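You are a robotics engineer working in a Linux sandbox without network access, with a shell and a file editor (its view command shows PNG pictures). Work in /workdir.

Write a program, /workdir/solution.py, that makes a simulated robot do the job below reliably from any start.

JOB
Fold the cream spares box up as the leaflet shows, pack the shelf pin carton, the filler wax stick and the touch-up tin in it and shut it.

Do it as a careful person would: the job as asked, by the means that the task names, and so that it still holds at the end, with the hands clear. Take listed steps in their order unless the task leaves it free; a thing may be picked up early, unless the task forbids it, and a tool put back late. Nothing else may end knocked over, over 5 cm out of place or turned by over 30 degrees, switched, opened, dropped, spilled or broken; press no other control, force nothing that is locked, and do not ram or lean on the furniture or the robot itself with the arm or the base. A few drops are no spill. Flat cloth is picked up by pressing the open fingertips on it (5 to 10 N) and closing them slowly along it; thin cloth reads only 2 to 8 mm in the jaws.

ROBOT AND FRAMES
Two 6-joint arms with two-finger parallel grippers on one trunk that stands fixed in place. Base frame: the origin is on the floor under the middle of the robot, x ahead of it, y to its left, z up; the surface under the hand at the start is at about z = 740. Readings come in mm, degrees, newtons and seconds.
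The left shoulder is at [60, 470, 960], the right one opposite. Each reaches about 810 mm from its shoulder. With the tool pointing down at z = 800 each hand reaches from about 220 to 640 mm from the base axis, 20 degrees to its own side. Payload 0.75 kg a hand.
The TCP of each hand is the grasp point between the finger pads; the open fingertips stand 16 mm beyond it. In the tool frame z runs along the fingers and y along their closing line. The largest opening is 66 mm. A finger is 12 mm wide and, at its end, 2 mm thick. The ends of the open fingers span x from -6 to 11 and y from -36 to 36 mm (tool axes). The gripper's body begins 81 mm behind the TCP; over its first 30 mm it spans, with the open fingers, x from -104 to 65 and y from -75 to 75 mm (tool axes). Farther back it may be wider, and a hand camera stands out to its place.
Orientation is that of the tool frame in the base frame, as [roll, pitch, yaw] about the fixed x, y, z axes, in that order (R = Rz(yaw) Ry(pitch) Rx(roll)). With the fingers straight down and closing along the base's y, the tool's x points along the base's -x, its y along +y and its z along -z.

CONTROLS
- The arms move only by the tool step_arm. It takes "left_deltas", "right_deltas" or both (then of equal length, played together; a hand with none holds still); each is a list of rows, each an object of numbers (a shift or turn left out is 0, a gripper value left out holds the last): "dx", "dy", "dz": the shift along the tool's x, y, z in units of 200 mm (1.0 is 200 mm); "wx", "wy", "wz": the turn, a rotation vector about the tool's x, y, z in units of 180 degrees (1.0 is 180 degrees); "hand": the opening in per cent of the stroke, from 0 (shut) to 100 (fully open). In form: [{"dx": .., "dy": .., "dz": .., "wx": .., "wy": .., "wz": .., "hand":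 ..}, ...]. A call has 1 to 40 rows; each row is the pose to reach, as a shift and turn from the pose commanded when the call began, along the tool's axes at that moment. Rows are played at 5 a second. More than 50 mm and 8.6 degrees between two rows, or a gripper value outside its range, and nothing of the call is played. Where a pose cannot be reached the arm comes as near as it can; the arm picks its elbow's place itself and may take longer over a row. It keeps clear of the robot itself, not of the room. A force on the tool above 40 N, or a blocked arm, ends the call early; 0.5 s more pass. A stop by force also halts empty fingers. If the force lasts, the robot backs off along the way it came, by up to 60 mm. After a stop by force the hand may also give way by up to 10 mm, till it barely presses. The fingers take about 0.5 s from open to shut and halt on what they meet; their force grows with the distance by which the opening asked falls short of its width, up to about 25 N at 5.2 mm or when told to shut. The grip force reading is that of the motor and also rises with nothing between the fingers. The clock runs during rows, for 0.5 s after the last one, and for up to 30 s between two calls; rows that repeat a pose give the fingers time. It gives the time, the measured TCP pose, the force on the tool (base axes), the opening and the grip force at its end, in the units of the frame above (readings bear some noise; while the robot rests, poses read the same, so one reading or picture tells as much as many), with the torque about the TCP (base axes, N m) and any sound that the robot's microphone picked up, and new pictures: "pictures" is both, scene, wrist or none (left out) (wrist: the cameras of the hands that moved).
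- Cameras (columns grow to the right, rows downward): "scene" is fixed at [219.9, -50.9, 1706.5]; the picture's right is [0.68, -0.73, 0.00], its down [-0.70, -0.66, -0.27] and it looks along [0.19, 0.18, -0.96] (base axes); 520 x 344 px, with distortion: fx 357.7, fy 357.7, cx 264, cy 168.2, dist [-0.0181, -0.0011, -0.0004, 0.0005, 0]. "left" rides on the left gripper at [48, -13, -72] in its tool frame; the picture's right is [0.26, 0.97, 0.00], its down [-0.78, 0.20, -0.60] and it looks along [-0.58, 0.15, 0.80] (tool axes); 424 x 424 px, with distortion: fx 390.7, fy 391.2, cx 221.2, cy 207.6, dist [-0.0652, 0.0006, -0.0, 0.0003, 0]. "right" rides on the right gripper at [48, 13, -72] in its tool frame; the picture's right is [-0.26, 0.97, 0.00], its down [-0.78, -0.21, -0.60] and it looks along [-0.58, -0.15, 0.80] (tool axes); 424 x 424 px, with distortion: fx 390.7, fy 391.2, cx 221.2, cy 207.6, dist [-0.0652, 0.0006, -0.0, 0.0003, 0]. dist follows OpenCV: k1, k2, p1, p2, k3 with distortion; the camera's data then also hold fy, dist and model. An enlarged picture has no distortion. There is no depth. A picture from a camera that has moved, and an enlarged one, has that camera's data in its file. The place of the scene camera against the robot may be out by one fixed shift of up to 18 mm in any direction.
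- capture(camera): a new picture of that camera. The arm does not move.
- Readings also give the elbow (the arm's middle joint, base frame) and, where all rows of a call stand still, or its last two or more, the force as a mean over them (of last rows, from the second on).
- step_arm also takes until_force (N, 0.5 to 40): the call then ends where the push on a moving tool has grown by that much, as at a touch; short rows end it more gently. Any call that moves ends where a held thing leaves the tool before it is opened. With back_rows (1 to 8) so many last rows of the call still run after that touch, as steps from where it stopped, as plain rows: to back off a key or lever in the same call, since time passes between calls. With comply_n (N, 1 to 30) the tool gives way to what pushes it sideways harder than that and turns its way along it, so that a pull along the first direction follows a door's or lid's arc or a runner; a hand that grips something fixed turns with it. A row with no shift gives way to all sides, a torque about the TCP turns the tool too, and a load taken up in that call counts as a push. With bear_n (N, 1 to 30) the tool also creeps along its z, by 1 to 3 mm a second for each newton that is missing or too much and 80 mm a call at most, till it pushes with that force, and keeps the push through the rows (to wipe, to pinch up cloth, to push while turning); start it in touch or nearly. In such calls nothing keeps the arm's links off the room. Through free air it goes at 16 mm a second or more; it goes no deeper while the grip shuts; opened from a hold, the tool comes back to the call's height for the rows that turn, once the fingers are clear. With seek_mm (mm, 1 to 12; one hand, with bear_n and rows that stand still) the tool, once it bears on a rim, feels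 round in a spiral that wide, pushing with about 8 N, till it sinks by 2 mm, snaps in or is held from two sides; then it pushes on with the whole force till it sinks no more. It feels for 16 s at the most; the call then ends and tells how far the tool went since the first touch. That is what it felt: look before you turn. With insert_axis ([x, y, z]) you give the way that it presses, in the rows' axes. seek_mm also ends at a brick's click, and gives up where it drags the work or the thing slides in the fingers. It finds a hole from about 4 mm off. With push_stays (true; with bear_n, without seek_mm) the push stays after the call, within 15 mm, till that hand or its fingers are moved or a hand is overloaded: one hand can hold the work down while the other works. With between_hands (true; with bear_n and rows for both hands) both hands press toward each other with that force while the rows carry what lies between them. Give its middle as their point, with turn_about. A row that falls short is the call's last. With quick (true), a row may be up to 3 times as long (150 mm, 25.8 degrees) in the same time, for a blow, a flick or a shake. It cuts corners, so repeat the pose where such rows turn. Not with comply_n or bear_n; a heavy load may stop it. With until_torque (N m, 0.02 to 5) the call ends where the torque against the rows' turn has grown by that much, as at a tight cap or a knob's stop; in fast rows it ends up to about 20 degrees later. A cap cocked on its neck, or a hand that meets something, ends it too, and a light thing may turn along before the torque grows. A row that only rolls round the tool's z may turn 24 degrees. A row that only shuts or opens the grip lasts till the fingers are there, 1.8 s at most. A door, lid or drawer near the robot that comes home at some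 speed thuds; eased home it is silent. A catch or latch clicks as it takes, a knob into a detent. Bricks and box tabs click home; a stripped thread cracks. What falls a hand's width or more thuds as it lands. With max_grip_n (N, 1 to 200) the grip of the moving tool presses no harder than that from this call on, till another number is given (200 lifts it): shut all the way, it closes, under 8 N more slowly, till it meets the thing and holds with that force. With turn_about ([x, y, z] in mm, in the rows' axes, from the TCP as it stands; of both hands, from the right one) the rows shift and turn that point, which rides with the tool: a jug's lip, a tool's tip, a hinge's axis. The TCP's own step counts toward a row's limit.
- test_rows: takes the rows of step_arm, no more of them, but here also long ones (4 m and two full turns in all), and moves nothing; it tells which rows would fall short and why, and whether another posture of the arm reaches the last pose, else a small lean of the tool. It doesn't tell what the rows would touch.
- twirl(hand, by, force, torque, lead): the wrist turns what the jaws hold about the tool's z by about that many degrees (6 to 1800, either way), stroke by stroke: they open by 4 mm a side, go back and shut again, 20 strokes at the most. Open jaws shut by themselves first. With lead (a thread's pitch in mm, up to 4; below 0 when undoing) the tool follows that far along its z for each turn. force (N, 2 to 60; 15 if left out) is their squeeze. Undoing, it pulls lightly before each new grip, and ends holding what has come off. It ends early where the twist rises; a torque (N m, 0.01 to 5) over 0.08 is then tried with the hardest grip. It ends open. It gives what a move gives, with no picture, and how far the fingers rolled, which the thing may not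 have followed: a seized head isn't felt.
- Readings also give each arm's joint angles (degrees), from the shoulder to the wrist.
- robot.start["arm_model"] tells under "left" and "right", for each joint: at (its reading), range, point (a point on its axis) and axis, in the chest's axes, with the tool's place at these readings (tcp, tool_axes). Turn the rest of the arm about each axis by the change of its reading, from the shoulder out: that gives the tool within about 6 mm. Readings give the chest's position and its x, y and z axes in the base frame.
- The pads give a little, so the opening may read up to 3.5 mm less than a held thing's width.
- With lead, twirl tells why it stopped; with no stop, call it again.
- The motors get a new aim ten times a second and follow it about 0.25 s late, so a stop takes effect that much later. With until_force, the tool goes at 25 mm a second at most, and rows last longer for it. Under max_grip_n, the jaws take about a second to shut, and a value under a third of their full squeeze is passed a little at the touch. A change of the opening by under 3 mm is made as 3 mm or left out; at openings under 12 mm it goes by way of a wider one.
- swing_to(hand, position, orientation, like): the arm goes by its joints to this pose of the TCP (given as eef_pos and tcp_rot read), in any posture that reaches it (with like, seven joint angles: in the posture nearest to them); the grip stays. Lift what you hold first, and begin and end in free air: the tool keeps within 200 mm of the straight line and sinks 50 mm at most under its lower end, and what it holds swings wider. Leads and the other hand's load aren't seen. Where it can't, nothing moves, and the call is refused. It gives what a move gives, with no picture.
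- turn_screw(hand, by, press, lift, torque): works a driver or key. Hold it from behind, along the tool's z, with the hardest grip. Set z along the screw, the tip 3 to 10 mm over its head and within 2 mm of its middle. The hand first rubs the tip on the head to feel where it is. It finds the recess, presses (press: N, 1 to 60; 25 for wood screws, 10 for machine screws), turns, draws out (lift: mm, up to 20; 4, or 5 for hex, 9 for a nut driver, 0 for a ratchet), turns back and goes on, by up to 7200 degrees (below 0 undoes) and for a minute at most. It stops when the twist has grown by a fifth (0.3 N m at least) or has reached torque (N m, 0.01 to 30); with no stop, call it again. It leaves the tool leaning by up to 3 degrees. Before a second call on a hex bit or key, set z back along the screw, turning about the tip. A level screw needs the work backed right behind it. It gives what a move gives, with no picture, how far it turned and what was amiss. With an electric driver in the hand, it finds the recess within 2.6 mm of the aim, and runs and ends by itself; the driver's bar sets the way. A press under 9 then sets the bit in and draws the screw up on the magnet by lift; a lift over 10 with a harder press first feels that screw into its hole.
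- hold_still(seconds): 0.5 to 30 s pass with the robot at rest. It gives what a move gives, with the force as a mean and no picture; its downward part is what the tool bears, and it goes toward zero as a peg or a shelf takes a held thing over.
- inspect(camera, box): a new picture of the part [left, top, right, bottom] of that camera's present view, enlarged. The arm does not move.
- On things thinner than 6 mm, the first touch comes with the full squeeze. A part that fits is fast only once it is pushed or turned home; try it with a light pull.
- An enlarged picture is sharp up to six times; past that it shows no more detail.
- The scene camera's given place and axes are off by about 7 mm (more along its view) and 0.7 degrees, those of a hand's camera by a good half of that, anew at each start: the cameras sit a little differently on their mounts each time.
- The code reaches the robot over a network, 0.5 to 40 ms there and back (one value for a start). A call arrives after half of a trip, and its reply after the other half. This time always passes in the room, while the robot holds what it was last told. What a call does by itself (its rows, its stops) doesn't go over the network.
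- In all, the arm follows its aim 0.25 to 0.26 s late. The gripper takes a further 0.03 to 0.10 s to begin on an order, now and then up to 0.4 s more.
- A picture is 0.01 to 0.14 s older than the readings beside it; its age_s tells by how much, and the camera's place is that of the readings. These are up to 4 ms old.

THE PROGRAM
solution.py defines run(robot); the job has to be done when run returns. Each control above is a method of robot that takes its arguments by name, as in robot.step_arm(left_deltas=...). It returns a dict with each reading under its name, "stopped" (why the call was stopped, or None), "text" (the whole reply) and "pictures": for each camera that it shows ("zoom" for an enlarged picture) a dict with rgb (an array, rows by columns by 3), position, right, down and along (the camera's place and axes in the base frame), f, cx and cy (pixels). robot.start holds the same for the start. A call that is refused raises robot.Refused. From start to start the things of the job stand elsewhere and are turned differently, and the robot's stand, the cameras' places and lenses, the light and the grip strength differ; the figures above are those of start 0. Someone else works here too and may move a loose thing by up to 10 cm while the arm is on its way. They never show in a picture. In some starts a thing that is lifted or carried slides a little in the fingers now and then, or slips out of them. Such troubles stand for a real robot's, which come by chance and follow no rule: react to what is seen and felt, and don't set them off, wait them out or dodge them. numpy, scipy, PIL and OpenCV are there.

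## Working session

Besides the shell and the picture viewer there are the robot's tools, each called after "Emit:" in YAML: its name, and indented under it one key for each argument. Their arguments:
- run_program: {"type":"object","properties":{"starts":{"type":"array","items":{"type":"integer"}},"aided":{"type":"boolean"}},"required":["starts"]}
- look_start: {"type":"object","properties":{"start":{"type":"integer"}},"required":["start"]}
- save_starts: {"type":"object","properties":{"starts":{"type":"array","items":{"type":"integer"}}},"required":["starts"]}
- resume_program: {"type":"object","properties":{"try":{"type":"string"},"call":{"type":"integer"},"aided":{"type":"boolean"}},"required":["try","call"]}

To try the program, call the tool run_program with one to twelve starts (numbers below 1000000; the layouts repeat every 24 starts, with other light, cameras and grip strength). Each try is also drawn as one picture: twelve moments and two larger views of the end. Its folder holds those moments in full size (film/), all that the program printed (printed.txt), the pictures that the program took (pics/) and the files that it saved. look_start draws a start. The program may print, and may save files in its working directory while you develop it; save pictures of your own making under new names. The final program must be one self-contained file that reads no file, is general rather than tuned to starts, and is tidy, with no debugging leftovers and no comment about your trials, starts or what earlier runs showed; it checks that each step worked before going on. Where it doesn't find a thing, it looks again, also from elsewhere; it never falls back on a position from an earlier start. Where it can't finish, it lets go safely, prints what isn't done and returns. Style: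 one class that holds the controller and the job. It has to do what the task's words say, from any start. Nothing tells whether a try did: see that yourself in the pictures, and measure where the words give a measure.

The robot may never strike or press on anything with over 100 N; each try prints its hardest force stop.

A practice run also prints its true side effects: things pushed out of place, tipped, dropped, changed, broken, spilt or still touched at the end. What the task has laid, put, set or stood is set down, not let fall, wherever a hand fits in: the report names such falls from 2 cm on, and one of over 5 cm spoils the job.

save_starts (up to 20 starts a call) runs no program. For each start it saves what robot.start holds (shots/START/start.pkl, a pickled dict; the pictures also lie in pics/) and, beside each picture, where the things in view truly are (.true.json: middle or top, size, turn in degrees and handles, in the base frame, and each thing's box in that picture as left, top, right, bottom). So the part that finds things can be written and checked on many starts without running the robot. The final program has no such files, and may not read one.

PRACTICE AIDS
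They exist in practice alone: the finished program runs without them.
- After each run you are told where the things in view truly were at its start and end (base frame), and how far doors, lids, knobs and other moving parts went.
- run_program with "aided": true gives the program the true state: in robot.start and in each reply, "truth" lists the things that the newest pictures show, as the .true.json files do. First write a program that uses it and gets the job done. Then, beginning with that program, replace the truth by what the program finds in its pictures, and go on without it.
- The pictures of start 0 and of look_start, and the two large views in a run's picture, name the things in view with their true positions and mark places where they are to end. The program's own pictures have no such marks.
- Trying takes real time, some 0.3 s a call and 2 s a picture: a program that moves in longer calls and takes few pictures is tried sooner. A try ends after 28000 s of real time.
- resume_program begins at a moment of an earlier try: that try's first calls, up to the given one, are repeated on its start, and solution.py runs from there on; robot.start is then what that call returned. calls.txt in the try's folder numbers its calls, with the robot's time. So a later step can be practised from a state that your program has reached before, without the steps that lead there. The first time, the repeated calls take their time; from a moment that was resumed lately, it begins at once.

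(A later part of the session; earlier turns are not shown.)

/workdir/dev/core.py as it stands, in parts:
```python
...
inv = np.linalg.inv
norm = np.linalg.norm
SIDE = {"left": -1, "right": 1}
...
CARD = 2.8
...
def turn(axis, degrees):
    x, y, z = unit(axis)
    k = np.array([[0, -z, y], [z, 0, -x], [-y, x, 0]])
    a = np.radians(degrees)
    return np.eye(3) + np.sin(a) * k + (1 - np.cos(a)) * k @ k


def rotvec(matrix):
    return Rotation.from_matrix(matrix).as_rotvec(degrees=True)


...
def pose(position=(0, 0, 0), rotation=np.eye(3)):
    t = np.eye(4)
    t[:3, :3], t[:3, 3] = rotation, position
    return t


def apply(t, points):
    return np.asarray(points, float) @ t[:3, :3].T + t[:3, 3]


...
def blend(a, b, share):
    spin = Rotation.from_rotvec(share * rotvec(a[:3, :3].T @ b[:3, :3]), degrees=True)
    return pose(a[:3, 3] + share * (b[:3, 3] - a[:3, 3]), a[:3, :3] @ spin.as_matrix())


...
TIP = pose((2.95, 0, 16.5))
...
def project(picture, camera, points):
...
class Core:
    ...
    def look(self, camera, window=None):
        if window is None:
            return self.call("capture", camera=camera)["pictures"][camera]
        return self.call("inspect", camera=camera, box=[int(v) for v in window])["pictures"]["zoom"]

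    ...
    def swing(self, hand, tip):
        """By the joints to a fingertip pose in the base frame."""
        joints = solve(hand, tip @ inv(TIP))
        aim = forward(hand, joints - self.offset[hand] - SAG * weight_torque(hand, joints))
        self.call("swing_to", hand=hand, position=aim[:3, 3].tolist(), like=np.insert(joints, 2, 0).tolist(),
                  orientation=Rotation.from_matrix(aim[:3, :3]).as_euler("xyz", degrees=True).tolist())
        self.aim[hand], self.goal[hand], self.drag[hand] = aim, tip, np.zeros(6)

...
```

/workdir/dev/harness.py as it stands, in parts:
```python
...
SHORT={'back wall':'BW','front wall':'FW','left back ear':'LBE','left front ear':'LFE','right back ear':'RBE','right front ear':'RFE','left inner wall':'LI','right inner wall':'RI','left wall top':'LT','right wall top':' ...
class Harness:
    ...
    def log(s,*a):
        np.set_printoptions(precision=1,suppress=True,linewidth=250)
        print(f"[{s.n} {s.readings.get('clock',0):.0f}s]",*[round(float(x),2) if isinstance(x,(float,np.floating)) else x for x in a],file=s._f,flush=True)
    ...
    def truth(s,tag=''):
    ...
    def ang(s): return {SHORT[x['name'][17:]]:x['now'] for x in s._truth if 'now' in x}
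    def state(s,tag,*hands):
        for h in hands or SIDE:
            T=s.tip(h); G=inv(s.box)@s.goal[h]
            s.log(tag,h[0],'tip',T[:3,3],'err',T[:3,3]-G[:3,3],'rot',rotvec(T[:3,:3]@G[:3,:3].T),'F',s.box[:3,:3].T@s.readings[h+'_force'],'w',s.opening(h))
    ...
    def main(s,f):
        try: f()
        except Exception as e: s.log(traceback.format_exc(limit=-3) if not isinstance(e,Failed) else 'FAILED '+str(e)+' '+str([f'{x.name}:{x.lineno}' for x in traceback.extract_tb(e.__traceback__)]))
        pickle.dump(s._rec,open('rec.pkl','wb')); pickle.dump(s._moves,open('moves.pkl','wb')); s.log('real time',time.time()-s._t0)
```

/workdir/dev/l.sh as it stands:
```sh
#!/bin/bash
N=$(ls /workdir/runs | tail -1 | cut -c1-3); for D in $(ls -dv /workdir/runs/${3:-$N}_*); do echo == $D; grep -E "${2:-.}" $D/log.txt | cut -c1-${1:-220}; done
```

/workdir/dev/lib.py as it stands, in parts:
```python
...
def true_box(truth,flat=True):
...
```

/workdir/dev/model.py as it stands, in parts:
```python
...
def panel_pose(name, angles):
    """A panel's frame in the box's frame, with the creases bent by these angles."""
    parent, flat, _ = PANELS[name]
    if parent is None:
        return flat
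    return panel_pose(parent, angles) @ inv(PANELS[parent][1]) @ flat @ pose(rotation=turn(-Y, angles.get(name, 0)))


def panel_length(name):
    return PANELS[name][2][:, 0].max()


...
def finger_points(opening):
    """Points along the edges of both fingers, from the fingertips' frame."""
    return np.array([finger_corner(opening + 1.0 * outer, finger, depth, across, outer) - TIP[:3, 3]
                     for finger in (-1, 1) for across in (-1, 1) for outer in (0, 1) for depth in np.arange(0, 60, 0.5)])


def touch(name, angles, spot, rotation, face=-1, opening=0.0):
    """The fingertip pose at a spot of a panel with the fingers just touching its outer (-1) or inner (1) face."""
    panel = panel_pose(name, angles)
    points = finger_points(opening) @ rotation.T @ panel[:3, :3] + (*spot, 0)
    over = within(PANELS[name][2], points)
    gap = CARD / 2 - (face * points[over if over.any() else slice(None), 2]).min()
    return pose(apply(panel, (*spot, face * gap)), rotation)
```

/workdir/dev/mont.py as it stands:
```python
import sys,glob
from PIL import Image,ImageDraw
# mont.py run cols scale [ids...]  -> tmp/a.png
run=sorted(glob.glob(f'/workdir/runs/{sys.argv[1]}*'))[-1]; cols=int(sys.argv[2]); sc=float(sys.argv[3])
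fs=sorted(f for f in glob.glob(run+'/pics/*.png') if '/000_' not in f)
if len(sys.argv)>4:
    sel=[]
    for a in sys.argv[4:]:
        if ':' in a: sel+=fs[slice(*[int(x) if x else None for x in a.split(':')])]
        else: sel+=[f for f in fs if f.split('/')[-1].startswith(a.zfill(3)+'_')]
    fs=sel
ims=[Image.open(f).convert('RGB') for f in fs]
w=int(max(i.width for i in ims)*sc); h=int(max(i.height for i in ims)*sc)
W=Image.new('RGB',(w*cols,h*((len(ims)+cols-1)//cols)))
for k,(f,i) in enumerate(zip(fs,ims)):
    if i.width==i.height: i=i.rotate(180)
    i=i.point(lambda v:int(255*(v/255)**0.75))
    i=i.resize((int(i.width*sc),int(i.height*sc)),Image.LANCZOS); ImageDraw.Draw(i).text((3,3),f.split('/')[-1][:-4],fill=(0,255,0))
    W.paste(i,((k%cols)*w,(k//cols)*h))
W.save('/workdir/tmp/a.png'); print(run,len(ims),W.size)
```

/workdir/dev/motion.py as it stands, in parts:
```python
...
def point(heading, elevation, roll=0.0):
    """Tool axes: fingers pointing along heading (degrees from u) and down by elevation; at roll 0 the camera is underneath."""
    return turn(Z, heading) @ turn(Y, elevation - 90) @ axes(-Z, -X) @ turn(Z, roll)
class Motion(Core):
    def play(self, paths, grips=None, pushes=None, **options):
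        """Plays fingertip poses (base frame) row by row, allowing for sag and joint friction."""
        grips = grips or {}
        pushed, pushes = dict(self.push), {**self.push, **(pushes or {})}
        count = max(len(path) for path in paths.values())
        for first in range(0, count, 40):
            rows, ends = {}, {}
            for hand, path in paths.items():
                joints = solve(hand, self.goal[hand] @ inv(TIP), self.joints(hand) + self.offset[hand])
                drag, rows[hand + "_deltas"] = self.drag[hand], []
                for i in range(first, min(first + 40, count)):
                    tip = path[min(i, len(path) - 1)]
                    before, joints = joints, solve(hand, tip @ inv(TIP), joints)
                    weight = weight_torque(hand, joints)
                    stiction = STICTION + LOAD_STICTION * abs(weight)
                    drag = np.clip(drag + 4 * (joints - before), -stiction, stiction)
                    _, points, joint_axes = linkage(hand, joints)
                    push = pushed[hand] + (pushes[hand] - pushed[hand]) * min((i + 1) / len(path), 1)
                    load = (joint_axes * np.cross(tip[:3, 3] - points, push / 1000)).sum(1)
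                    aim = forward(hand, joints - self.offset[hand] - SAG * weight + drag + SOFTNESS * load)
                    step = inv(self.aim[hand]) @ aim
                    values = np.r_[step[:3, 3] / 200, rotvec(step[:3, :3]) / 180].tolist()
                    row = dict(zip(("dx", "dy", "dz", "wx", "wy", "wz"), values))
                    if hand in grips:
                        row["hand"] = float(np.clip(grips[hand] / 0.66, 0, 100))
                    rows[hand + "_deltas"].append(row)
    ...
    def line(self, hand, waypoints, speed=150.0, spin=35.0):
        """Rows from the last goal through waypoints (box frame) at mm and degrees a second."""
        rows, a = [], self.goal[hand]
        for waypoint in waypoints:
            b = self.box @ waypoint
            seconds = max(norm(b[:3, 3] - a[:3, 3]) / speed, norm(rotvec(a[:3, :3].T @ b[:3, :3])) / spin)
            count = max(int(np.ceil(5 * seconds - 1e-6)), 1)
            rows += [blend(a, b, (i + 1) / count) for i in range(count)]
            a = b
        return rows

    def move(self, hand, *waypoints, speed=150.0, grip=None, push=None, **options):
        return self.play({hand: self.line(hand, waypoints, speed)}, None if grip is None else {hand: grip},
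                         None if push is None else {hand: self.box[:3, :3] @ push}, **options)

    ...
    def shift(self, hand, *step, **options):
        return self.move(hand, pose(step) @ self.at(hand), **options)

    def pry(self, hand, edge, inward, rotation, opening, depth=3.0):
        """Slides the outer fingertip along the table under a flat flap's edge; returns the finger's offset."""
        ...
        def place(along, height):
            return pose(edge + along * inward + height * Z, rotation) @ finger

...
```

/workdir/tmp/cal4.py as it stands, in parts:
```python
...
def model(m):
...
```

View /workdir/runs/017_start138/film.png

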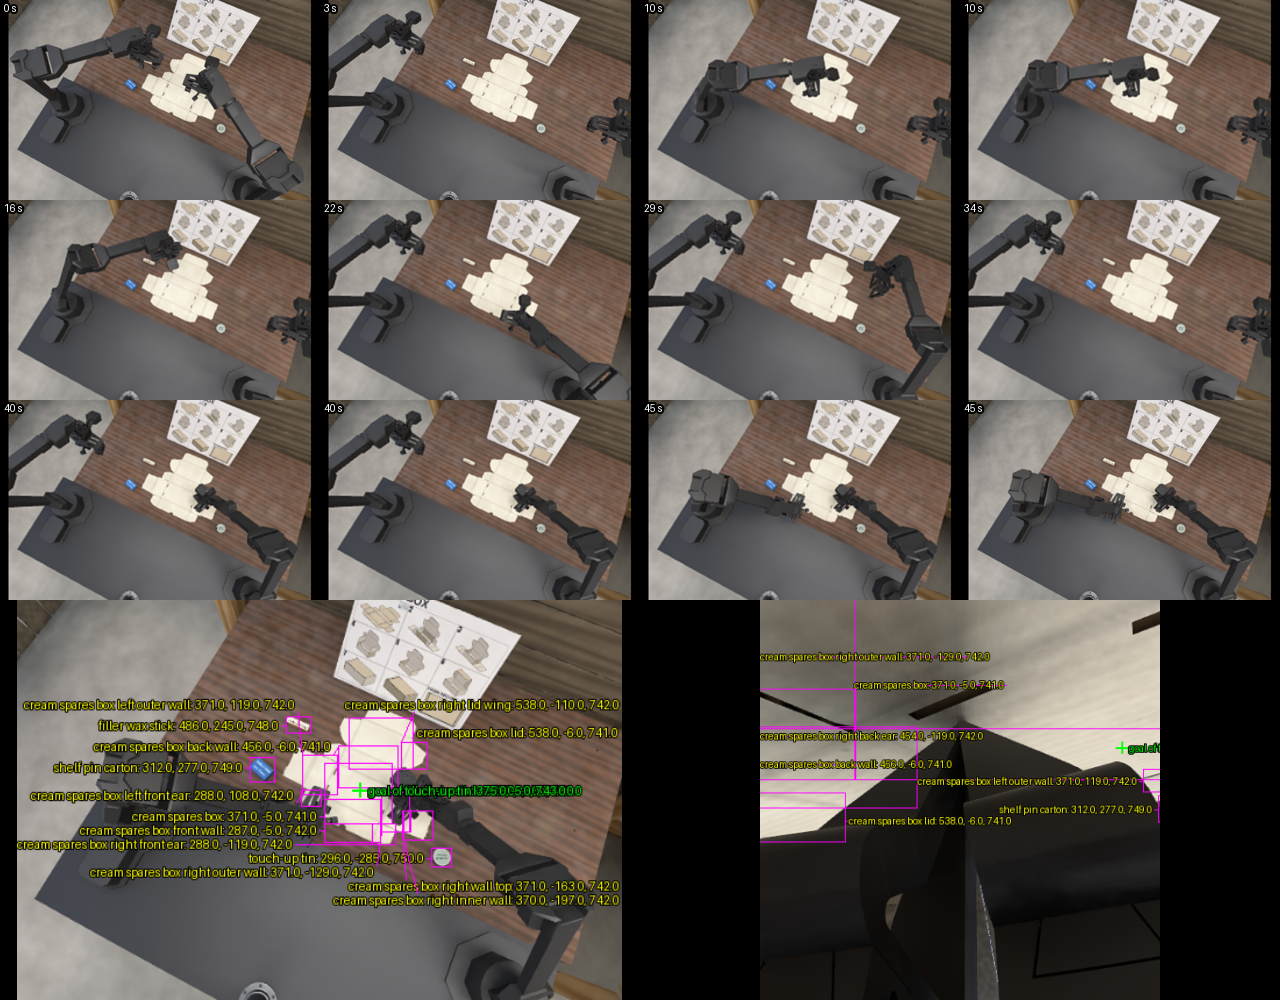

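```bash
cd /workdir && dev/l.sh 150 'pry \[' | head -24; cat > solution.py <<'E'
import sys,os,re; sys.path.insert(0,'/workdir/dev')
from harness import *
from motion import *
from model import *
class J(Harness,Motion):
    def probe(s,h,a,b,grip,n=36):
        rows=[]
        for T in [pose((0,0,150))@a]+[blend(a,b,i/n) for i in range(n+1)]:
            step=inv(s.aim[h])@T@inv(TIP)
            rows.append({**dict(zip(("dx","dy","dz","wx","wy","wz"),np.r_[step[:3,3]/200,rotvec(step[:3,:3])/180].tolist())),'hand':grip/.66})
        t=s.robot.test_rows(**{h+'_deltas':rows})['text']
        return t
    def go(s):
        B=turn(Z,-90)
        for grip in (66,0):
            s.shift('left',0,0,0,grip=grip)
            for hd,el,ro in ((90,90,0),(0,90,0),(-90,90,0),(90,75,90),(90,75,0),(0,60,0),(0,45,0),(0,30,0),(0,60,90),(0,60,-90),(0,30,90),(0,30,-90),(30,60,0),(30,45,0),(-20,60,0)):
                R=B@point(hd,el,ro)
                t=s.probe('left',pose((340,80,742),R),pose((160,80,742),R),grip)
                m=re.search(r'rows? (\d+)',t)
                s.log(grip,hd,el,ro,'x axis',R[:,0],340-5*(int(m.group(1))-2) if m else None,t[:200] if hd==90 and el==90 else '')
def run(robot):
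    j=J(robot); j.main(j.go)
E
```

```text
== /workdir/runs/017_start18
[38 45s] pry [-2.4  1.1 -0.2]
[39 46s] pry [-0.6  0.2 -0.2] [-6.8 -9.2  4.3]
[40 47s] pry [-2.   0.3 -0.2] [-7.2 -8.8  3.4]
== /workdir/runs/017_start42
[38 44s] pry [-0.5  0.4  0.4]
[39 45s] pry [-1.   0.5 -0.3] [-6.2 -8.2  3.6]
[40 46s] pry [-2.2  0.7 -0.3] [-7.7 -8.1  3.9]
== /workdir/runs/017_start66
[38 44s] pry [-0.9  0.  -0.1]
[39 45s] pry [-1.2  1.2 -0.1] [-5.2 -6.7  2. ]
[40 46s] pry [-2.6  1.2 -0.2] [-5.2 -6.6  2.9]
== /workdir/runs/017_start90
[38 43s] pry [-1.2 -0.2 -0.5]
[39 44s] pry [-1.4  0.6  0.3] [-4.3 -5.8  2.1]
[40 45s] pry [-2.8  0.7  0.1] [-5.7 -6.1  2.3]
== /workdir/runs/017_start114
[38 44s] pry [-1.  -0.6  0.6]
[39 46s] pry [-1.2  0.1 -0.2] [-6.8 -6.6  2.9]
[40 46s] pry [-2.7  0.1 -0.2] [-7.3 -7.4  4.9]
== /workdir/runs/017_start138
== /workdir/runs/017_start162
== /workdir/runs/017_start186
```

Emit:
resume_program:
  try: "017_start18"
  call: 31
  aided: true

```text
start 18: the program ran to its end; ended at 39 s after 32 calls; force stops 0; side effects: none; picture: runs/018_start18/film.png
truly, at the start (base frame, mm): cream spares box middle [371.0, -6.0, 741.0], turned -90.0 degrees; shelf pin carton middle [312.0, 276.0, 749.0], turned -107.0 degrees; cream spares box inside top [375.0, -6.0, 743.0], turned -90.0 degrees; filler wax stick middle [486.0, 245.0, 748.0], turned 90.0 degrees; touch-up tin middle [296.0, -285.0, 750.0], turned 113.0 degrees; cream spares box left front ear middle [288.0, 108.0, 741.0], turned to -0.0 degrees (shut 90.0, open 0.0); cream spares box left wall top middle [371.0, 152.0, 741.0], turned to 0.0 degrees (shut 90.0, open 0.0); cream spares box left outer wall middle [371.0, 118.0, 741.0], turned to -0.0 degrees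 (shut 90.0, open 0.0); cream spares box left inner wall middle [371.0, 185.0, 741.0], turned to 0.0 degrees (shut 90.0, open 0.0); cream spares box left back ear middle [454.0, 107.0, 741.0], turned to 0.0 degrees (shut 90.0, open 0.0); cream spares box front wall middle [286.0, -6.0, 741.0], turned to 0.0 degrees (shut 90.0, open 0.0); cream spares box right front ear middle [287.0, -119.0, 741.0], turned to -0.0 degrees (shut 90.0, open 0.0); cream spares box right outer wall middle [370.0, -130.0, 741.0], turned to -0.0 degrees (shut 90.0, open 0.0); cream spares box back wall middle [455.0, -6.0, 741.0], turned to -0.0 degrees (shut 90.0, open 0.0); cream spares box right wall top middle [370.0, -164.0, 741.0], turned to 0.0 degrees (shut 90.0, open 0.0); cream spares box left lid wing middle [539.0, 98.0, 741.0], turned to 0.0 degrees (shut 90.0, open 0.0)
truly, at the end (base frame, mm): cream spares box middle [371.0, -6.0, 741.0], turned -90.0 degrees; shelf pin carton middle [312.0, 276.0, 749.0], turned -107.0 degrees; cream spares box inside top [375.0, -6.0, 743.0], turned -90.0 degrees; filler wax stick middle [486.0, 245.0, 748.0], turned 90.0 degrees; touch-up tin middle [296.0, -285.0, 750.0], turned 113.0 degrees; cream spares box right inner wall middle [370.0, -197.0, 741.0], turned to 0.0 degrees (shut 90.0, open 0.0); cream spares box left inner wall middle [371.0, 185.0, 741.0], turned to 0.0 degrees (shut 90.0, open 0.0); cream spares box right wall top middle [370.0, -164.0, 741.0], turned to 0.0 degrees (shut 90.0, open 0.0); cream spares box left wall top middle [371.0, 152.0, 741.0], turned to 0.0 degrees (shut 90.0, open 0.0); cream spares box right outer wall middle [370.0, -130.0, 741.0], turned to -0.0 degrees (shut 90.0, open 0.0); cream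 spares box right front ear middle [287.0, -119.0, 741.0], turned to -0.0 degrees (shut 90.0, open 0.0); cream spares box left outer wall middle [371.0, 118.0, 741.0], turned to -0.0 degrees (shut 90.0, open 0.0); cream spares box left front ear middle [288.0, 108.0, 741.0], turned to -0.0 degrees (shut 90.0, open 0.0); cream spares box right back ear middle [453.0, -120.0, 741.0], turned to 0.0 degrees (shut 90.0, open 0.0); cream spares box left back ear middle [454.0, 107.0, 741.0], turned to 0.0 degrees (shut 90.0, open 0.0)
truly, parts that move: cream spares box left front ear turns from 90 (shut) to 0 (open) degrees: -0 at the start, -0 to -0 on the way, -0 at the end; cream spares box left wall top turns from 90 (shut) to 0 (open) degrees: 0 at the start, 0 to 0 on the way, 0 at the end; cream spares box left outer wall turns from 90 (shut) to 0 (open) degrees: -0 at the start, -0 to -0 on the way, -0 at the end; cream spares box left inner wall turns from 90 (shut) to 0 (open) degrees: 0 at the start, 0 to 0 on the way, 0 at the end; cream spares box left back ear turns from 90 (shut) to 0 (open) degrees: 0 at the start, 0 to 0 on the way, 0 at the end; cream spares box front wall turns from 90 (shut) to 0 (open) degrees: 0 at the start, 0 to 0 on the way, 0 at the end; cream spares box right front ear turns from 90 (shut) to 0 (open) degrees: -0 at the start, -0 to -0 on the way, -0 at the end; cream spares box right outer wall turns from 90 (shut) to 0 (open) degrees: -0 at the start, -0 to -0 on the way, -0 at the end
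```

```bash
cd /workdir && dev/l.sh 300
```

```text
== /workdir/runs/018_start18
[31 35s] resumed /workdir/runs/017_start18/ck_31_cal_35.4_335.pkl 35.4_335
[32 36s] 66 90 90 0 x axis [-1.  0.  0.] 230 left hand would fall short: row 24, 25, 26, 27, 28, 29, 30, 31, 32, 33, 34, 35, 36, 37, 38 (row 24: the arm would meet the robot's body; short by 5.0 mm and 0.0 degrees; no clear posture reaches the l
[32 36s] 66 0 90 0 x axis [-0.  1.  0.] 245 
[32 36s] 66 -90 90 0 x axis [1. 0. 0.] 345 
[32 36s] 66 90 75 90 x axis [-0.  1. -0.] 275 
[32 36s] 66 90 75 0 x axis [-1.   0.  -0.3] 260 
[32 36s] 66 0 60 0 x axis [-0.   0.9 -0.5] 250 
[32 36s] 66 0 45 0 x axis [-0.   0.7 -0.7] 250 
[32 36s] 66 0 30 0 x axis [-0.   0.5 -0.9] 245 
[32 36s] 66 0 60 90 x axis [ 1.  0. -0.] 345 
[32 36s] 66 0 60 -90 x axis [-1. -0. -0.] 235 
[32 36s] 66 0 30 90 x axis [ 1.  0. -0.] 290 
[32 36s] 66 0 30 -90 x axis [-1. -0. -0.] 235 
[32 36s] 66 30 60 0 x axis [-0.4  0.8 -0.5] 280 
[32 36s] 66 30 45 0 x axis [-0.4  0.6 -0.7] 300 
[32 36s] 66 -20 60 0 x axis [ 0.3  0.8 -0.5] 235 
[33 38s] 0 90 90 0 x axis [-1.  0.  0.] 230 left hand would fall short: row 24, 25, 26, 27, 28, 29, 30, 31, 32, 33, 34, 35, 36, 37, 38 (row 24: the arm would meet the robot's body; short by 5.0 mm and 0.0 degrees; no clear posture reaches the l
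[33 38s] 0 0 90 0 x axis [-0.  1.  0.] 245 
[33 38s] 0 -90 90 0 x axis [1. 0. 0.] 345 
[33 38s] 0 90 75 90 x axis [-0.  1. -0.] 275 
[33 38s] 0 90 75 0 x axis [-1.   0.  -0.3] 260 
[33 38s] 0 0 60 0 x axis [-0.   0.9 -0.5] 250 
[33 38s] 0 0 45 0 x axis [-0.   0.7 -0.7] 250 
[33 38s] 0 0 30 0 x axis [-0.   0.5 -0.9] 245 
[33 38s] 0 0 60 90 x axis [ 1.  0. -0.] 345 
[33 38s] 0 0 60 -90 x axis [-1. -0. -0.] 235 
[33 38s] 0 0 30 90 x axis [ 1.  0. -0.] 290 
[33 38s] 0 0 30 -90 x axis [-1. -0. -0.] 235 
[33 38s] 0 30 60 0 x axis [-0.4  0.8 -0.5] 280 
[33 38s] 0 30 45 0 x axis [-0.4  0.6 -0.7] 300 
[33 38s] 0 -20 60 0 x axis [ 0.3  0.8 -0.5] 235 
[33 38s] real time 8.66
```

```bash
cd /workdir
cat > solution.py <<'E'
import sys,os; sys.path.insert(0,'/workdir/dev')
from harness import *
from motion import *
from model import *
class J(Harness,Motion):
    def hold(s,h,u,v,R,f=15):
        s.swing(h,s.box@pose((u,v,90),R)); s.move(h,pose((u,v,12),R),grip=0); s.move(h,touch('base',{},(u,v),R,1),speed=20); s.shift(h,0,0,0,push=-f*Z)
        s.truth('held'); s.state('held',h)
    def fix(s):
        s.truth(); s.box=s.true_box.copy()
    def lift(s,h,name,sp,e=70,w=25,top=45,level=0,push=4,rot=0,speed=30,steps=1,pics=False):
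        s.log('LIFT',name,e,w,'level',level,'push',push,'rot',rot,'speed',speed)
        g=SIDE[h]; s.fix()
        P=panel_pose(name,{}); L=panel_length(name); Rf=lambda t:point(90+90*g,e+rot*t,90*g)
        F=s.pry(h,apply(P,(L,sp,-CARD/2+level)),-P[:3,0],Rf(0),w,depth=1)
        def E(t,d=1): return pose(apply(panel_pose(name,{name:t}),(L-d,sp,level-.4)),Rf(t))@F
        s.shift(h,0,0,0,push=-push*P[:3,0]); s.state('pushed',h); s.truth()
        def pic():
            p=s.robot.start['pictures'].get(h) if 0 else dict(f=390,cx=221,cy=207)
            c=project(p,s.mount[h],apply(TIP@inv(F),(0,0,0))); s.look(h,np.r_[c-60,c+60])
        if pics: pic()
        for part in np.array_split(np.arange(5,top+1,5),steps):
            s.move(h,*[E(t) for t in part],speed=speed,push=-push*panel_pose(name,{name:part[-1]})[:3,0]); s.log('at',part[-1],s.a(name)); s.state('',h)
            if pics and part[-1]<25: pic()
        s.move(h,E(top,-10),push=0*X); s.log('released',s.a(name)); return s.a(name)>5
    def a(s,name): return s.ang().get(SHORT[name])
    def go(s):
        h='left'
        s.hold('right',30,80,point(160,65,0))
        s.swing(h,s.box@pose((-150,80,70),point(0,70,-90)))
        n='left back ear'
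        s.lift(h,n,-25,steps=9,pics=True) or s.lift(h,n,-25) or s.lift(h,n,-25,level=-.7) or s.lift(h,n,-25,push=9) or s.lift(h,n,-25,rot=.8)
def run(robot):
    j=J(robot); j.main(j.go)
E
```

```text
(no output)
```

Emit:
resume_program:
  try: "017_start18"
  call: 31
  aided: true

```text
start 18: the program ran to its end; ended at 42 s after 4 calls; force stops 1, the hardest at 40 N; side effects: sp box back is still touched; picture: runs/019_start18/film.png
truly, at the start (base frame, mm): cream spares box middle [371.0, -6.0, 741.0], turned -90.0 degrees; shelf pin carton middle [312.0, 276.0, 749.0], turned -107.0 degrees; cream spares box inside top [375.0, -6.0, 743.0], turned -90.0 degrees; filler wax stick middle [486.0, 245.0, 748.0], turned 90.0 degrees; touch-up tin middle [296.0, -285.0, 750.0], turned 113.0 degrees; cream spares box left front ear middle [288.0, 108.0, 741.0], turned to -0.0 degrees (shut 90.0, open 0.0); cream spares box left wall top middle [371.0, 152.0, 741.0], turned to 0.0 degrees (shut 90.0, open 0.0); cream spares box left outer wall middle [371.0, 118.0, 741.0], turned to -0.0 degrees (shut 90.0, open 0.0); cream spares box left inner wall middle [371.0, 185.0, 741.0], turned to 0.0 degrees (shut 90.0, open 0.0); cream spares box left back ear middle [454.0, 107.0, 741.0], turned to 0.0 degrees (shut 90.0, open 0.0); cream spares box front wall middle [286.0, -6.0, 741.0], turned to 0.0 degrees (shut 90.0, open 0.0); cream spares box right front ear middle [287.0, -119.0, 741.0], turned to -0.0 degrees (shut 90.0, open 0.0); cream spares box right outer wall middle [370.0, -130.0, 741.0], turned to -0.0 degrees (shut 90.0, open 0.0); cream spares box back wall middle [455.0, -6.0, 741.0], turned to -0.0 degrees (shut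 90.0, open 0.0); cream spares box right wall top middle [370.0, -164.0, 741.0], turned to 0.0 degrees (shut 90.0, open 0.0); cream spares box left lid wing middle [539.0, 98.0, 741.0], turned to 0.0 degrees (shut 90.0, open 0.0)
truly, at the end (base frame, mm): cream spares box middle [388.0, 12.0, 742.0], turned -91.0 degrees; shelf pin carton middle [312.0, 276.0, 749.0], turned -107.0 degrees; cream spares box inside top [392.0, 12.0, 743.0], turned -91.0 degrees; filler wax stick middle [486.0, 245.0, 748.0], turned 90.0 degrees; touch-up tin middle [296.0, -285.0, 750.0], turned 113.0 degrees; cream spares box back wall middle [472.0, 11.0, 741.0], turned to -0.0 degrees (shut 90.0, open 0.0); cream spares box right back ear middle [470.0, -102.0, 742.0], turned to 0.1 degrees (shut 90.0, open 0.0); cream spares box lid middle [555.0, 10.0, 742.0], turned to 0.0 degrees (shut 90.0, open 0.0); cream spares box right lid wing middle [554.0, -94.0, 742.0], turned to 0.0 degrees (shut 90.0, open 0.0); cream spares box right outer wall middle [386.0, -112.0, 742.0], turned to 0.0 degrees (shut 90.0, open 0.0); cream spares box right wall top middle [386.0, -146.0, 742.0], turned to -0.0 degrees (shut 90.0, open 0.0); cream spares box left back ear middle [472.0, 125.0, 742.0], turned to 0.0 degrees (shut 90.0, open 0.0); cream spares box front wall middle [303.0, 13.0, 742.0], turned to 0.0 degrees (shut 90.0, open 0.0); cream spares box left lid wing middle [556.0, 115.0, 742.0], turned to 0.1 degrees (shut 90.0, open 0.0); cream spares box right inner wall middle [386.0, -179.0, 742.0], turned to -0.0 degrees (shut 90.0, open 0.0); cream spares box tuck flap middle [634.0, 10.0, 742.0], turned to -0.0 degrees (shut 90.0, open 0.0)
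truly, parts that move: cream spares box left front ear turns from 90 (shut) to 0 (open) degrees: -0 at the start, -0 to -0 on the way, -0 at the end; cream spares box left wall top turns from 90 (shut) to 0 (open) degrees: 0 at the start, 0 to 0 on the way, 0 at the end; cream spares box left outer wall turns from 90 (shut) to 0 (open) degrees: -0 at the start, -0 to -0 on the way, -0 at the end; cream spares box left inner wall turns from 90 (shut) to 0 (open) degrees: 0 at the start, 0 to 0 on the way, 0 at the end; cream spares box left back ear turns from 90 (shut) to 0 (open) degrees: 0 at the start, 0 to 0 on the way, 0 at the end; cream spares box front wall turns from 90 (shut) to 0 (open) degrees: 0 at the start, 0 to 0 on the way, 0 at the end; cream spares box right front ear turns from 90 (shut) to 0 (open) degrees: -0 at the start, -0 to -0 on the way, -0 at the end; cream spares box right outer wall turns from 90 (shut) to 0 (open) degrees: -0 at the start, -0 to 0.1 on the way, 0 at the end
```

```bash
cd /workdir && dev/l.sh 200; python3 dev/mont.py 019 5 0.7
```

```text
== /workdir/runs/019_start18
[31 35s] resumed /workdir/runs/017_start18/ck_31_cal_35.4_335.pkl 35.4_335
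[35 42s] STOPPED stopped in row 1 (right hand): the force on the tool passed its limit at 40 N (the readings are from after the stop); the commanded pose is now the measured one
[35 42s]   text: ['stops so far: 1, the hardest at 40 N', 'stopped in row 1 (right hand): the force on the tool passed its limit at 40 N (the readings are from after the stop); the commanded pose is n
[35 42s] FAILED stopped ['main:55', 'go:29', 'hold:7', 'shift:59', 'move:52', 'play:34', 'play:37']
[35 42s] real time 10.91Traceback (most recent call last):
  File "/workdir/dev/mont.py", line 13, in <module>
    w=int(max(i.width for i in ims)*sc); h=int(max(i.height for i in ims)*sc)
          ~~~^^^^^^^^^^^^^^^^^^^^^^
ValueError: max() iterable argument is empty
```

View /workdir/tmp/a.png

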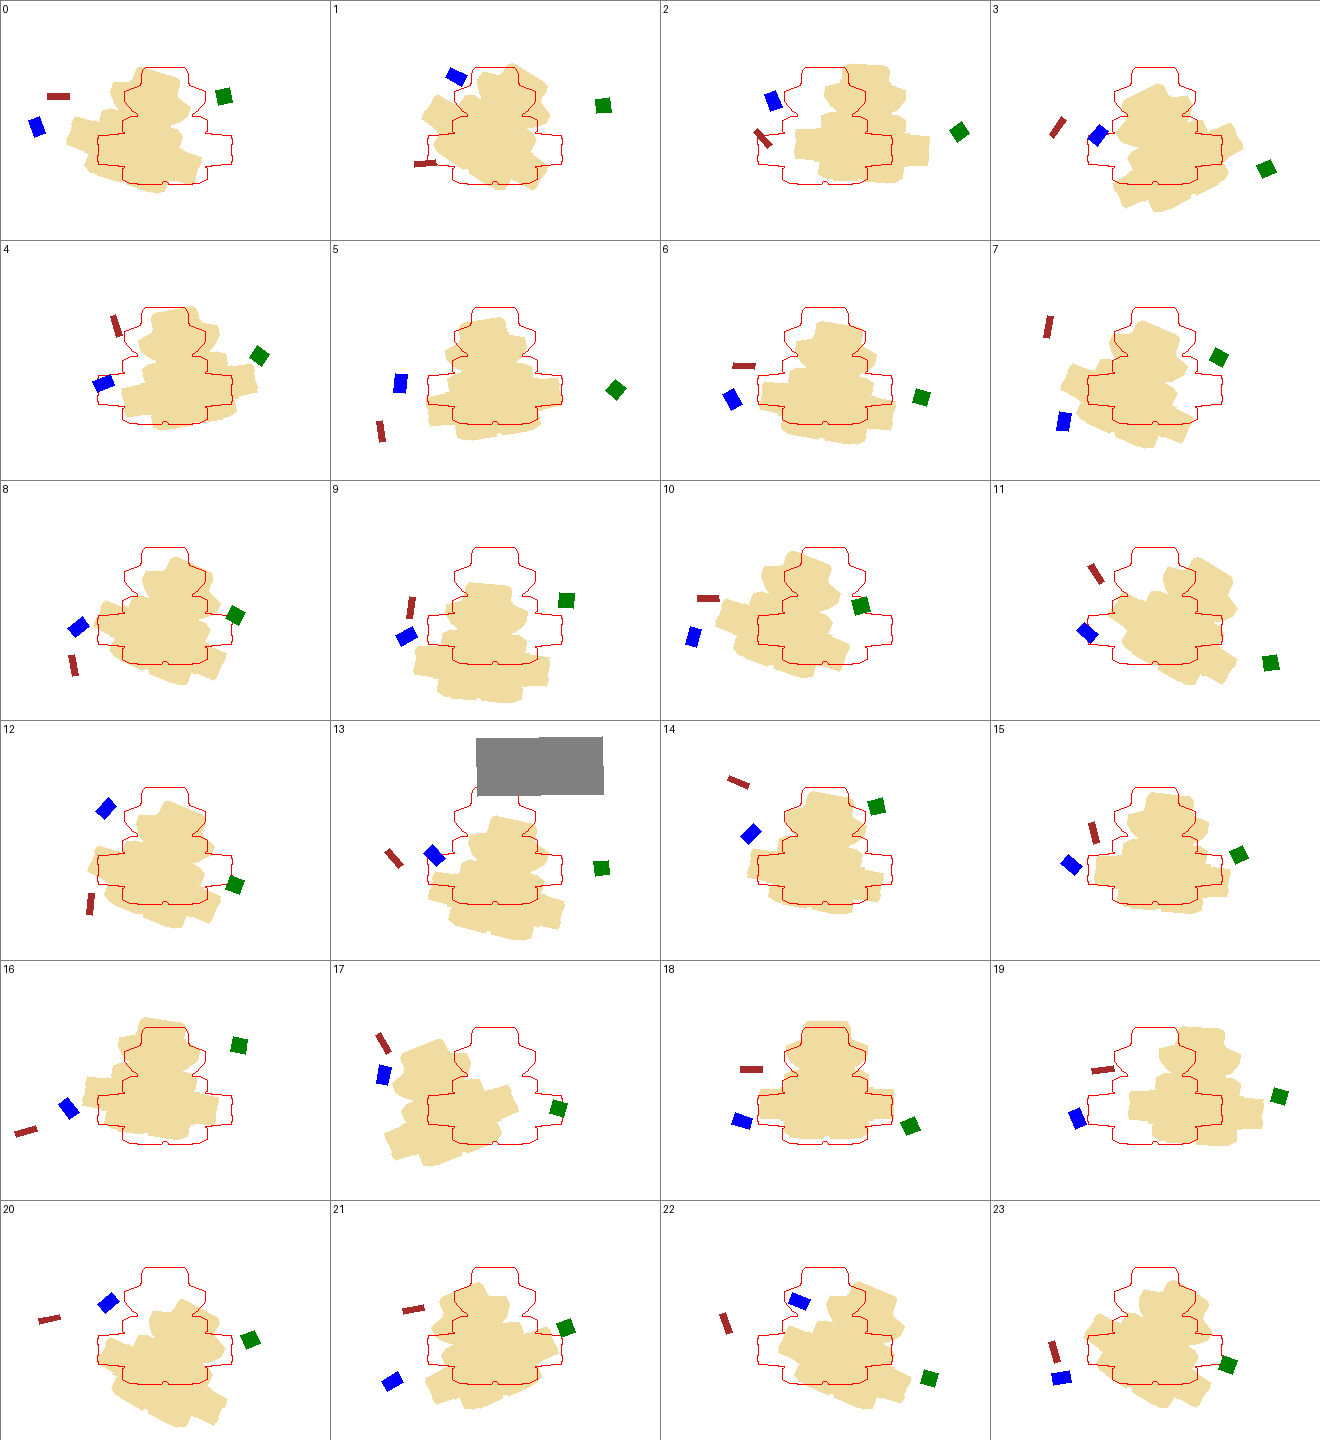

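```bash
cd /workdir && python3 - <<'E'
import re
s=open('dev/motion.py').read()
s=s.replace("""        count = max(len(path) for path in paths.values())
""","""        count = max(max(len(path), int(np.ceil(norm(pushes[hand] - pushed[hand]) / 2.5))) for hand, path in paths.items())
""").replace("min((i + 1) / len(path), 1)","(i + 1) / count")
open('dev/motion.py','w').write(s)
E
rm tmp/a.png
```

```text
(no output)
```

Emit:
resume_program:
  try: "017_start18"
  call: 31
  aided: true

```text
start 18: the program ran to its end; ended at 43 s after 4 calls; force stops 1, the hardest at 40 N; side effects: sp box back is still touched; picture: runs/020_start18/film.png
truly, at the start (base frame, mm): cream spares box middle [371.0, -6.0, 741.0], turned -90.0 degrees; shelf pin carton middle [312.0, 276.0, 749.0], turned -107.0 degrees; cream spares box inside top [375.0, -6.0, 743.0], turned -90.0 degrees; filler wax stick middle [486.0, 245.0, 748.0], turned 90.0 degrees; touch-up tin middle [296.0, -285.0, 750.0], turned 113.0 degrees; cream spares box left front ear middle [288.0, 108.0, 741.0], turned to -0.0 degrees (shut 90.0, open 0.0); cream spares box left wall top middle [371.0, 152.0, 741.0], turned to 0.0 degrees (shut 90.0, open 0.0); cream spares box left outer wall middle [371.0, 118.0, 741.0], turned to -0.0 degrees (shut 90.0, open 0.0); cream spares box left inner wall middle [371.0, 185.0, 741.0], turned to 0.0 degrees (shut 90.0, open 0.0); cream spares box left back ear middle [454.0, 107.0, 741.0], turned to 0.0 degrees (shut 90.0, open 0.0); cream spares box front wall middle [286.0, -6.0, 741.0], turned to 0.0 degrees (shut 90.0, open 0.0); cream spares box right front ear middle [287.0, -119.0, 741.0], turned to -0.0 degrees (shut 90.0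, open 0.0); cream spares box right outer wall middle [370.0, -130.0, 741.0], turned to -0.0 degrees (shut 90.0, open 0.0); cream spares box back wall middle [455.0, -6.0, 741.0], turned to -0.0 degrees (shut 90.0, open 0.0); cream spares box right wall top middle [370.0, -164.0, 741.0], turned to 0.0 degrees (shut 90.0, open 0.0); cream spares box left lid wing middle [539.0, 98.0, 741.0], turned to 0.0 degrees (shut 90.0, open 0.0)
truly, at the end (base frame, mm): cream spares box middle [389.0, 12.0, 742.0], turned -90.0 degrees; shelf pin carton middle [312.0, 276.0, 749.0], turned -107.0 degrees; cream spares box inside top [393.0, 12.0, 743.0], turned -90.0 degrees; filler wax stick middle [486.0, 245.0, 748.0], turned 90.0 degrees; cream spares box back wall middle [474.0, 12.0, 741.0], turned to 0.0 degrees (shut 90.0, open 0.0); cream spares box right back ear middle [472.0, -102.0, 742.0], turned to 0.2 degrees (shut 90.0, open 0.0); cream spares box lid middle [557.0, 11.0, 742.0], turned to 0.0 degrees (shut 90.0, open 0.0); cream spares box right outer wall middle [389.0, -112.0, 742.0], turned to 0.0 degrees (shut 90.0, open 0.0); cream spares box right lid wing middle [557.0, -93.0, 742.0], turned to 0.0 degrees (shut 90.0, open 0.0); cream spares box right wall top middle [388.0, -146.0, 742.0], turned to -0.0 degrees (shut 90.0, open 0.0); cream spares box left back ear middle [473.0, 125.0, 742.0], turned to 0.0 degrees (shut 90.0, open 0.0); cream spares box front wall middle [305.0, 13.0, 742.0], turned to -0.0 degrees (shut 90.0, open 0.0); cream spares box left lid wing middle [558.0, 116.0, 742.0], turned to 0.1 degrees (shut 90.0, open 0.0); cream spares box right inner wall middle [388.0, -179.0, 742.0], turned to -0.0 degrees (shut 90.0, open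 0.0); cream spares box left outer wall middle [390.0, 136.0, 742.0], turned to 0.0 degrees (shut 90.0, open 0.0); cream spares box tuck flap middle [636.0, 11.0, 742.0], turned to -0.0 degrees (shut 90.0, open 0.0)
truly, parts that move: cream spares box left front ear turns from 90 (shut) to 0 (open) degrees: -0 at the start, -0 to -0 on the way, -0 at the end; cream spares box left wall top turns from 90 (shut) to 0 (open) degrees: 0 at the start, 0 to 0 on the way, 0 at the end; cream spares box left outer wall turns from 90 (shut) to 0 (open) degrees: -0 at the start, -0 to -0 on the way, 0 at the end; cream spares box left inner wall turns from 90 (shut) to 0 (open) degrees: 0 at the start, 0 to 0 on the way, 0 at the end; cream spares box left back ear turns from 90 (shut) to 0 (open) degrees: 0 at the start, 0 to 0 on the way, 0 at the end; cream spares box front wall turns from 90 (shut) to 0 (open) degrees: 0 at the start, 0 to 0 on the way, -0 at the end; cream spares box right front ear turns from 90 (shut) to 0 (open) degrees: -0 at the start, -0 to -0 on the way, -0 at the end; cream spares box right outer wall turns from 90 (shut) to 0 (open) degrees: -0 at the start, -0 to -0 on the way, 0 at the end
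```

```bash
cd /workdir && dev/l.sh 200; python3 dev/mont.py 020 5 0.7
```

```text
== /workdir/runs/020_start18
[31 35s] resumed /workdir/runs/017_start18/ck_31_cal_35.4_335.pkl 35.4_335
[35 43s] STOPPED stopped in row 4 (right hand): the force on the tool passed its limit at 40 N (the readings are from after the stop); the commanded pose is now the measured one
[35 43s]   text: ['stops so far: 1, the hardest at 40 N', 'stopped in row 4 (right hand): the force on the tool passed its limit at 40 N (the readings are from after the stop); the commanded pose is n
[35 43s] FAILED stopped ['main:55', 'go:29', 'hold:7', 'shift:59', 'move:52', 'play:34', 'play:37']
[35 43s] real time 11.48Traceback (most recent call last):
  File "/workdir/dev/mont.py", line 13, in <module>
    w=int(max(i.width for i in ims)*sc); h=int(max(i.height for i in ims)*sc)
          ~~~^^^^^^^^^^^^^^^^^^^^^^
ValueError: max() iterable argument is empty
```

View /workdir/tmp/a.png

```text
The path /workdir/tmp/a.png does not exist. Please provide a valid path.
```

```bash
cd /workdir && cat >> dev/model.py <<'E'


def standing(place, rotation, opening=0.0):
    """The fingertip pose whose lowest point is as high as place."""
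    return pose(place - Z * (finger_points(opening) @ rotation[2]).min(), rotation)
E
sed -i "s/touch('base',{},(u,v),R,1)/standing(vec(u,v,CARD),R)/" solution.py
```

```text
(no output)
```

Emit:
resume_program:
  try: "017_start18"
  call: 31
  aided: true

```text
start 18: the program ran to its end; ended at 85 s after 46 calls; force stops 0; side effects: sp box back is still touched; picture: runs/021_start18/film.png
truly, at the start (base frame, mm): cream spares box middle [371.0, -6.0, 741.0], turned -90.0 degrees; shelf pin carton middle [312.0, 276.0, 749.0], turned -107.0 degrees; cream spares box inside top [375.0, -6.0, 743.0], turned -90.0 degrees; filler wax stick middle [486.0, 245.0, 748.0], turned 90.0 degrees; touch-up tin middle [296.0, -285.0, 750.0], turned 113.0 degrees; cream spares box left front ear middle [288.0, 108.0, 741.0], turned to -0.0 degrees (shut 90.0, open 0.0); cream spares box left wall top middle [371.0, 152.0, 741.0], turned to 0.0 degrees (shut 90.0, open 0.0); cream spares box left outer wall middle [371.0, 118.0, 741.0], turned to -0.0 degrees (shut 90.0, open 0.0); cream spares box left inner wall middle [371.0, 185.0, 741.0], turned to 0.0 degrees (shut 90.0, open 0.0); cream spares box left back ear middle [454.0, 107.0, 741.0], turned to 0.0 degrees (shut 90.0, open 0.0); cream spares box front wall middle [286.0, -6.0, 741.0], turned to 0.0 degrees (shut 90.0, open 0.0); cream spares box right front ear middle [287.0, -119.0, 741.0], turned to -0.0 degrees (shut 90.0, open 0.0); cream spares box right outer wall middle [370.0, -130.0, 741.0], turned to -0.0 degrees (shut 90.0, open 0.0); cream spares box back wall middle [455.0, -6.0, 741.0], turned to -0.0 degrees (shut 90.0, open 0.0); cream spares box right wall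 top middle [370.0, -164.0, 741.0], turned to 0.0 degrees (shut 90.0, open 0.0); cream spares box left lid wing middle [539.0, 98.0, 741.0], turned to 0.0 degrees (shut 90.0, open 0.0)
truly, at the end (base frame, mm): cream spares box middle [372.0, -5.0, 742.0], turned -90.0 degrees; shelf pin carton middle [312.0, 276.0, 749.0], turned -107.0 degrees; cream spares box inside top [376.0, -5.0, 743.0], turned -90.0 degrees; filler wax stick middle [486.0, 245.0, 748.0], turned 90.0 degrees; touch-up tin middle [296.0, -285.0, 750.0], turned 113.0 degrees; cream spares box back wall middle [457.0, -5.0, 741.0], turned to -0.0 degrees (shut 90.0, open 0.0); cream spares box left back ear middle [456.0, 108.0, 748.0], turned to 16.6 degrees (shut 90.0, open 0.0); cream spares box right back ear middle [455.0, -119.0, 742.0], turned to 0.0 degrees (shut 90.0, open 0.0); cream spares box lid middle [540.0, -5.0, 741.0], turned to 0.0 degrees (shut 90.0, open 0.0); cream spares box left outer wall middle [373.0, 119.0, 742.0], turned to -0.0 degrees (shut 90.0, open 0.0); cream spares box left wall top middle [373.0, 153.0, 742.0], turned to -0.0 degrees (shut 90.0, open 0.0); cream spares box left lid wing middle [540.0, 99.0, 742.0], turned to 0.0 degrees (shut 90.0, open 0.0); cream spares box right lid wing middle [540.0, -110.0, 742.0], turned to 0.0 degrees (shut 90.0, open 0.0); cream spares box left inner wall middle [373.0, 186.0, 742.0], turned to -0.0 degrees (shut 90.0, open 0.0); cream spares box right outer wall middle [372.0, -129.0, 742.0], turned to 0.0 degrees (shut 90.0, open 0.0); cream spares box right wall top middle [372.0, -163.0, 742.0], turned to -0.0 degrees (shut 90.0, open 0.0)
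truly, parts that move: cream spares box left front ear turns from 90 (shut) to 0 (open) degrees: -0 at the start, -0 to -0 on the way, -0 at the end; cream spares box left wall top turns from 90 (shut) to 0 (open) degrees: 0 at the start, 0 to 0 on the way, -0 at the end; cream spares box left outer wall turns from 90 (shut) to 0 (open) degrees: -0 at the start, -0 to -0 on the way, -0 at the end; cream spares box left inner wall turns from 90 (shut) to 0 (open) degrees: 0 at the start, 0 to 0 on the way, -0 at the end; cream spares box left back ear turns from 90 (shut) to 0 (open) degrees: 0 at the start, 0 to 41.1 on the way, 16.6 at the end; cream spares box front wall turns from 90 (shut) to 0 (open) degrees: 0 at the start, 0 to 0 on the way, -0 at the end; cream spares box right front ear turns from 90 (shut) to 0 (open) degrees: -0 at the start, -0 to -0 on the way, -0 at the end; cream spares box right outer wall turns from 90 (shut) to 0 (open) degrees: -0 at the start, -0 to -0 on the way, 0 at the end
```

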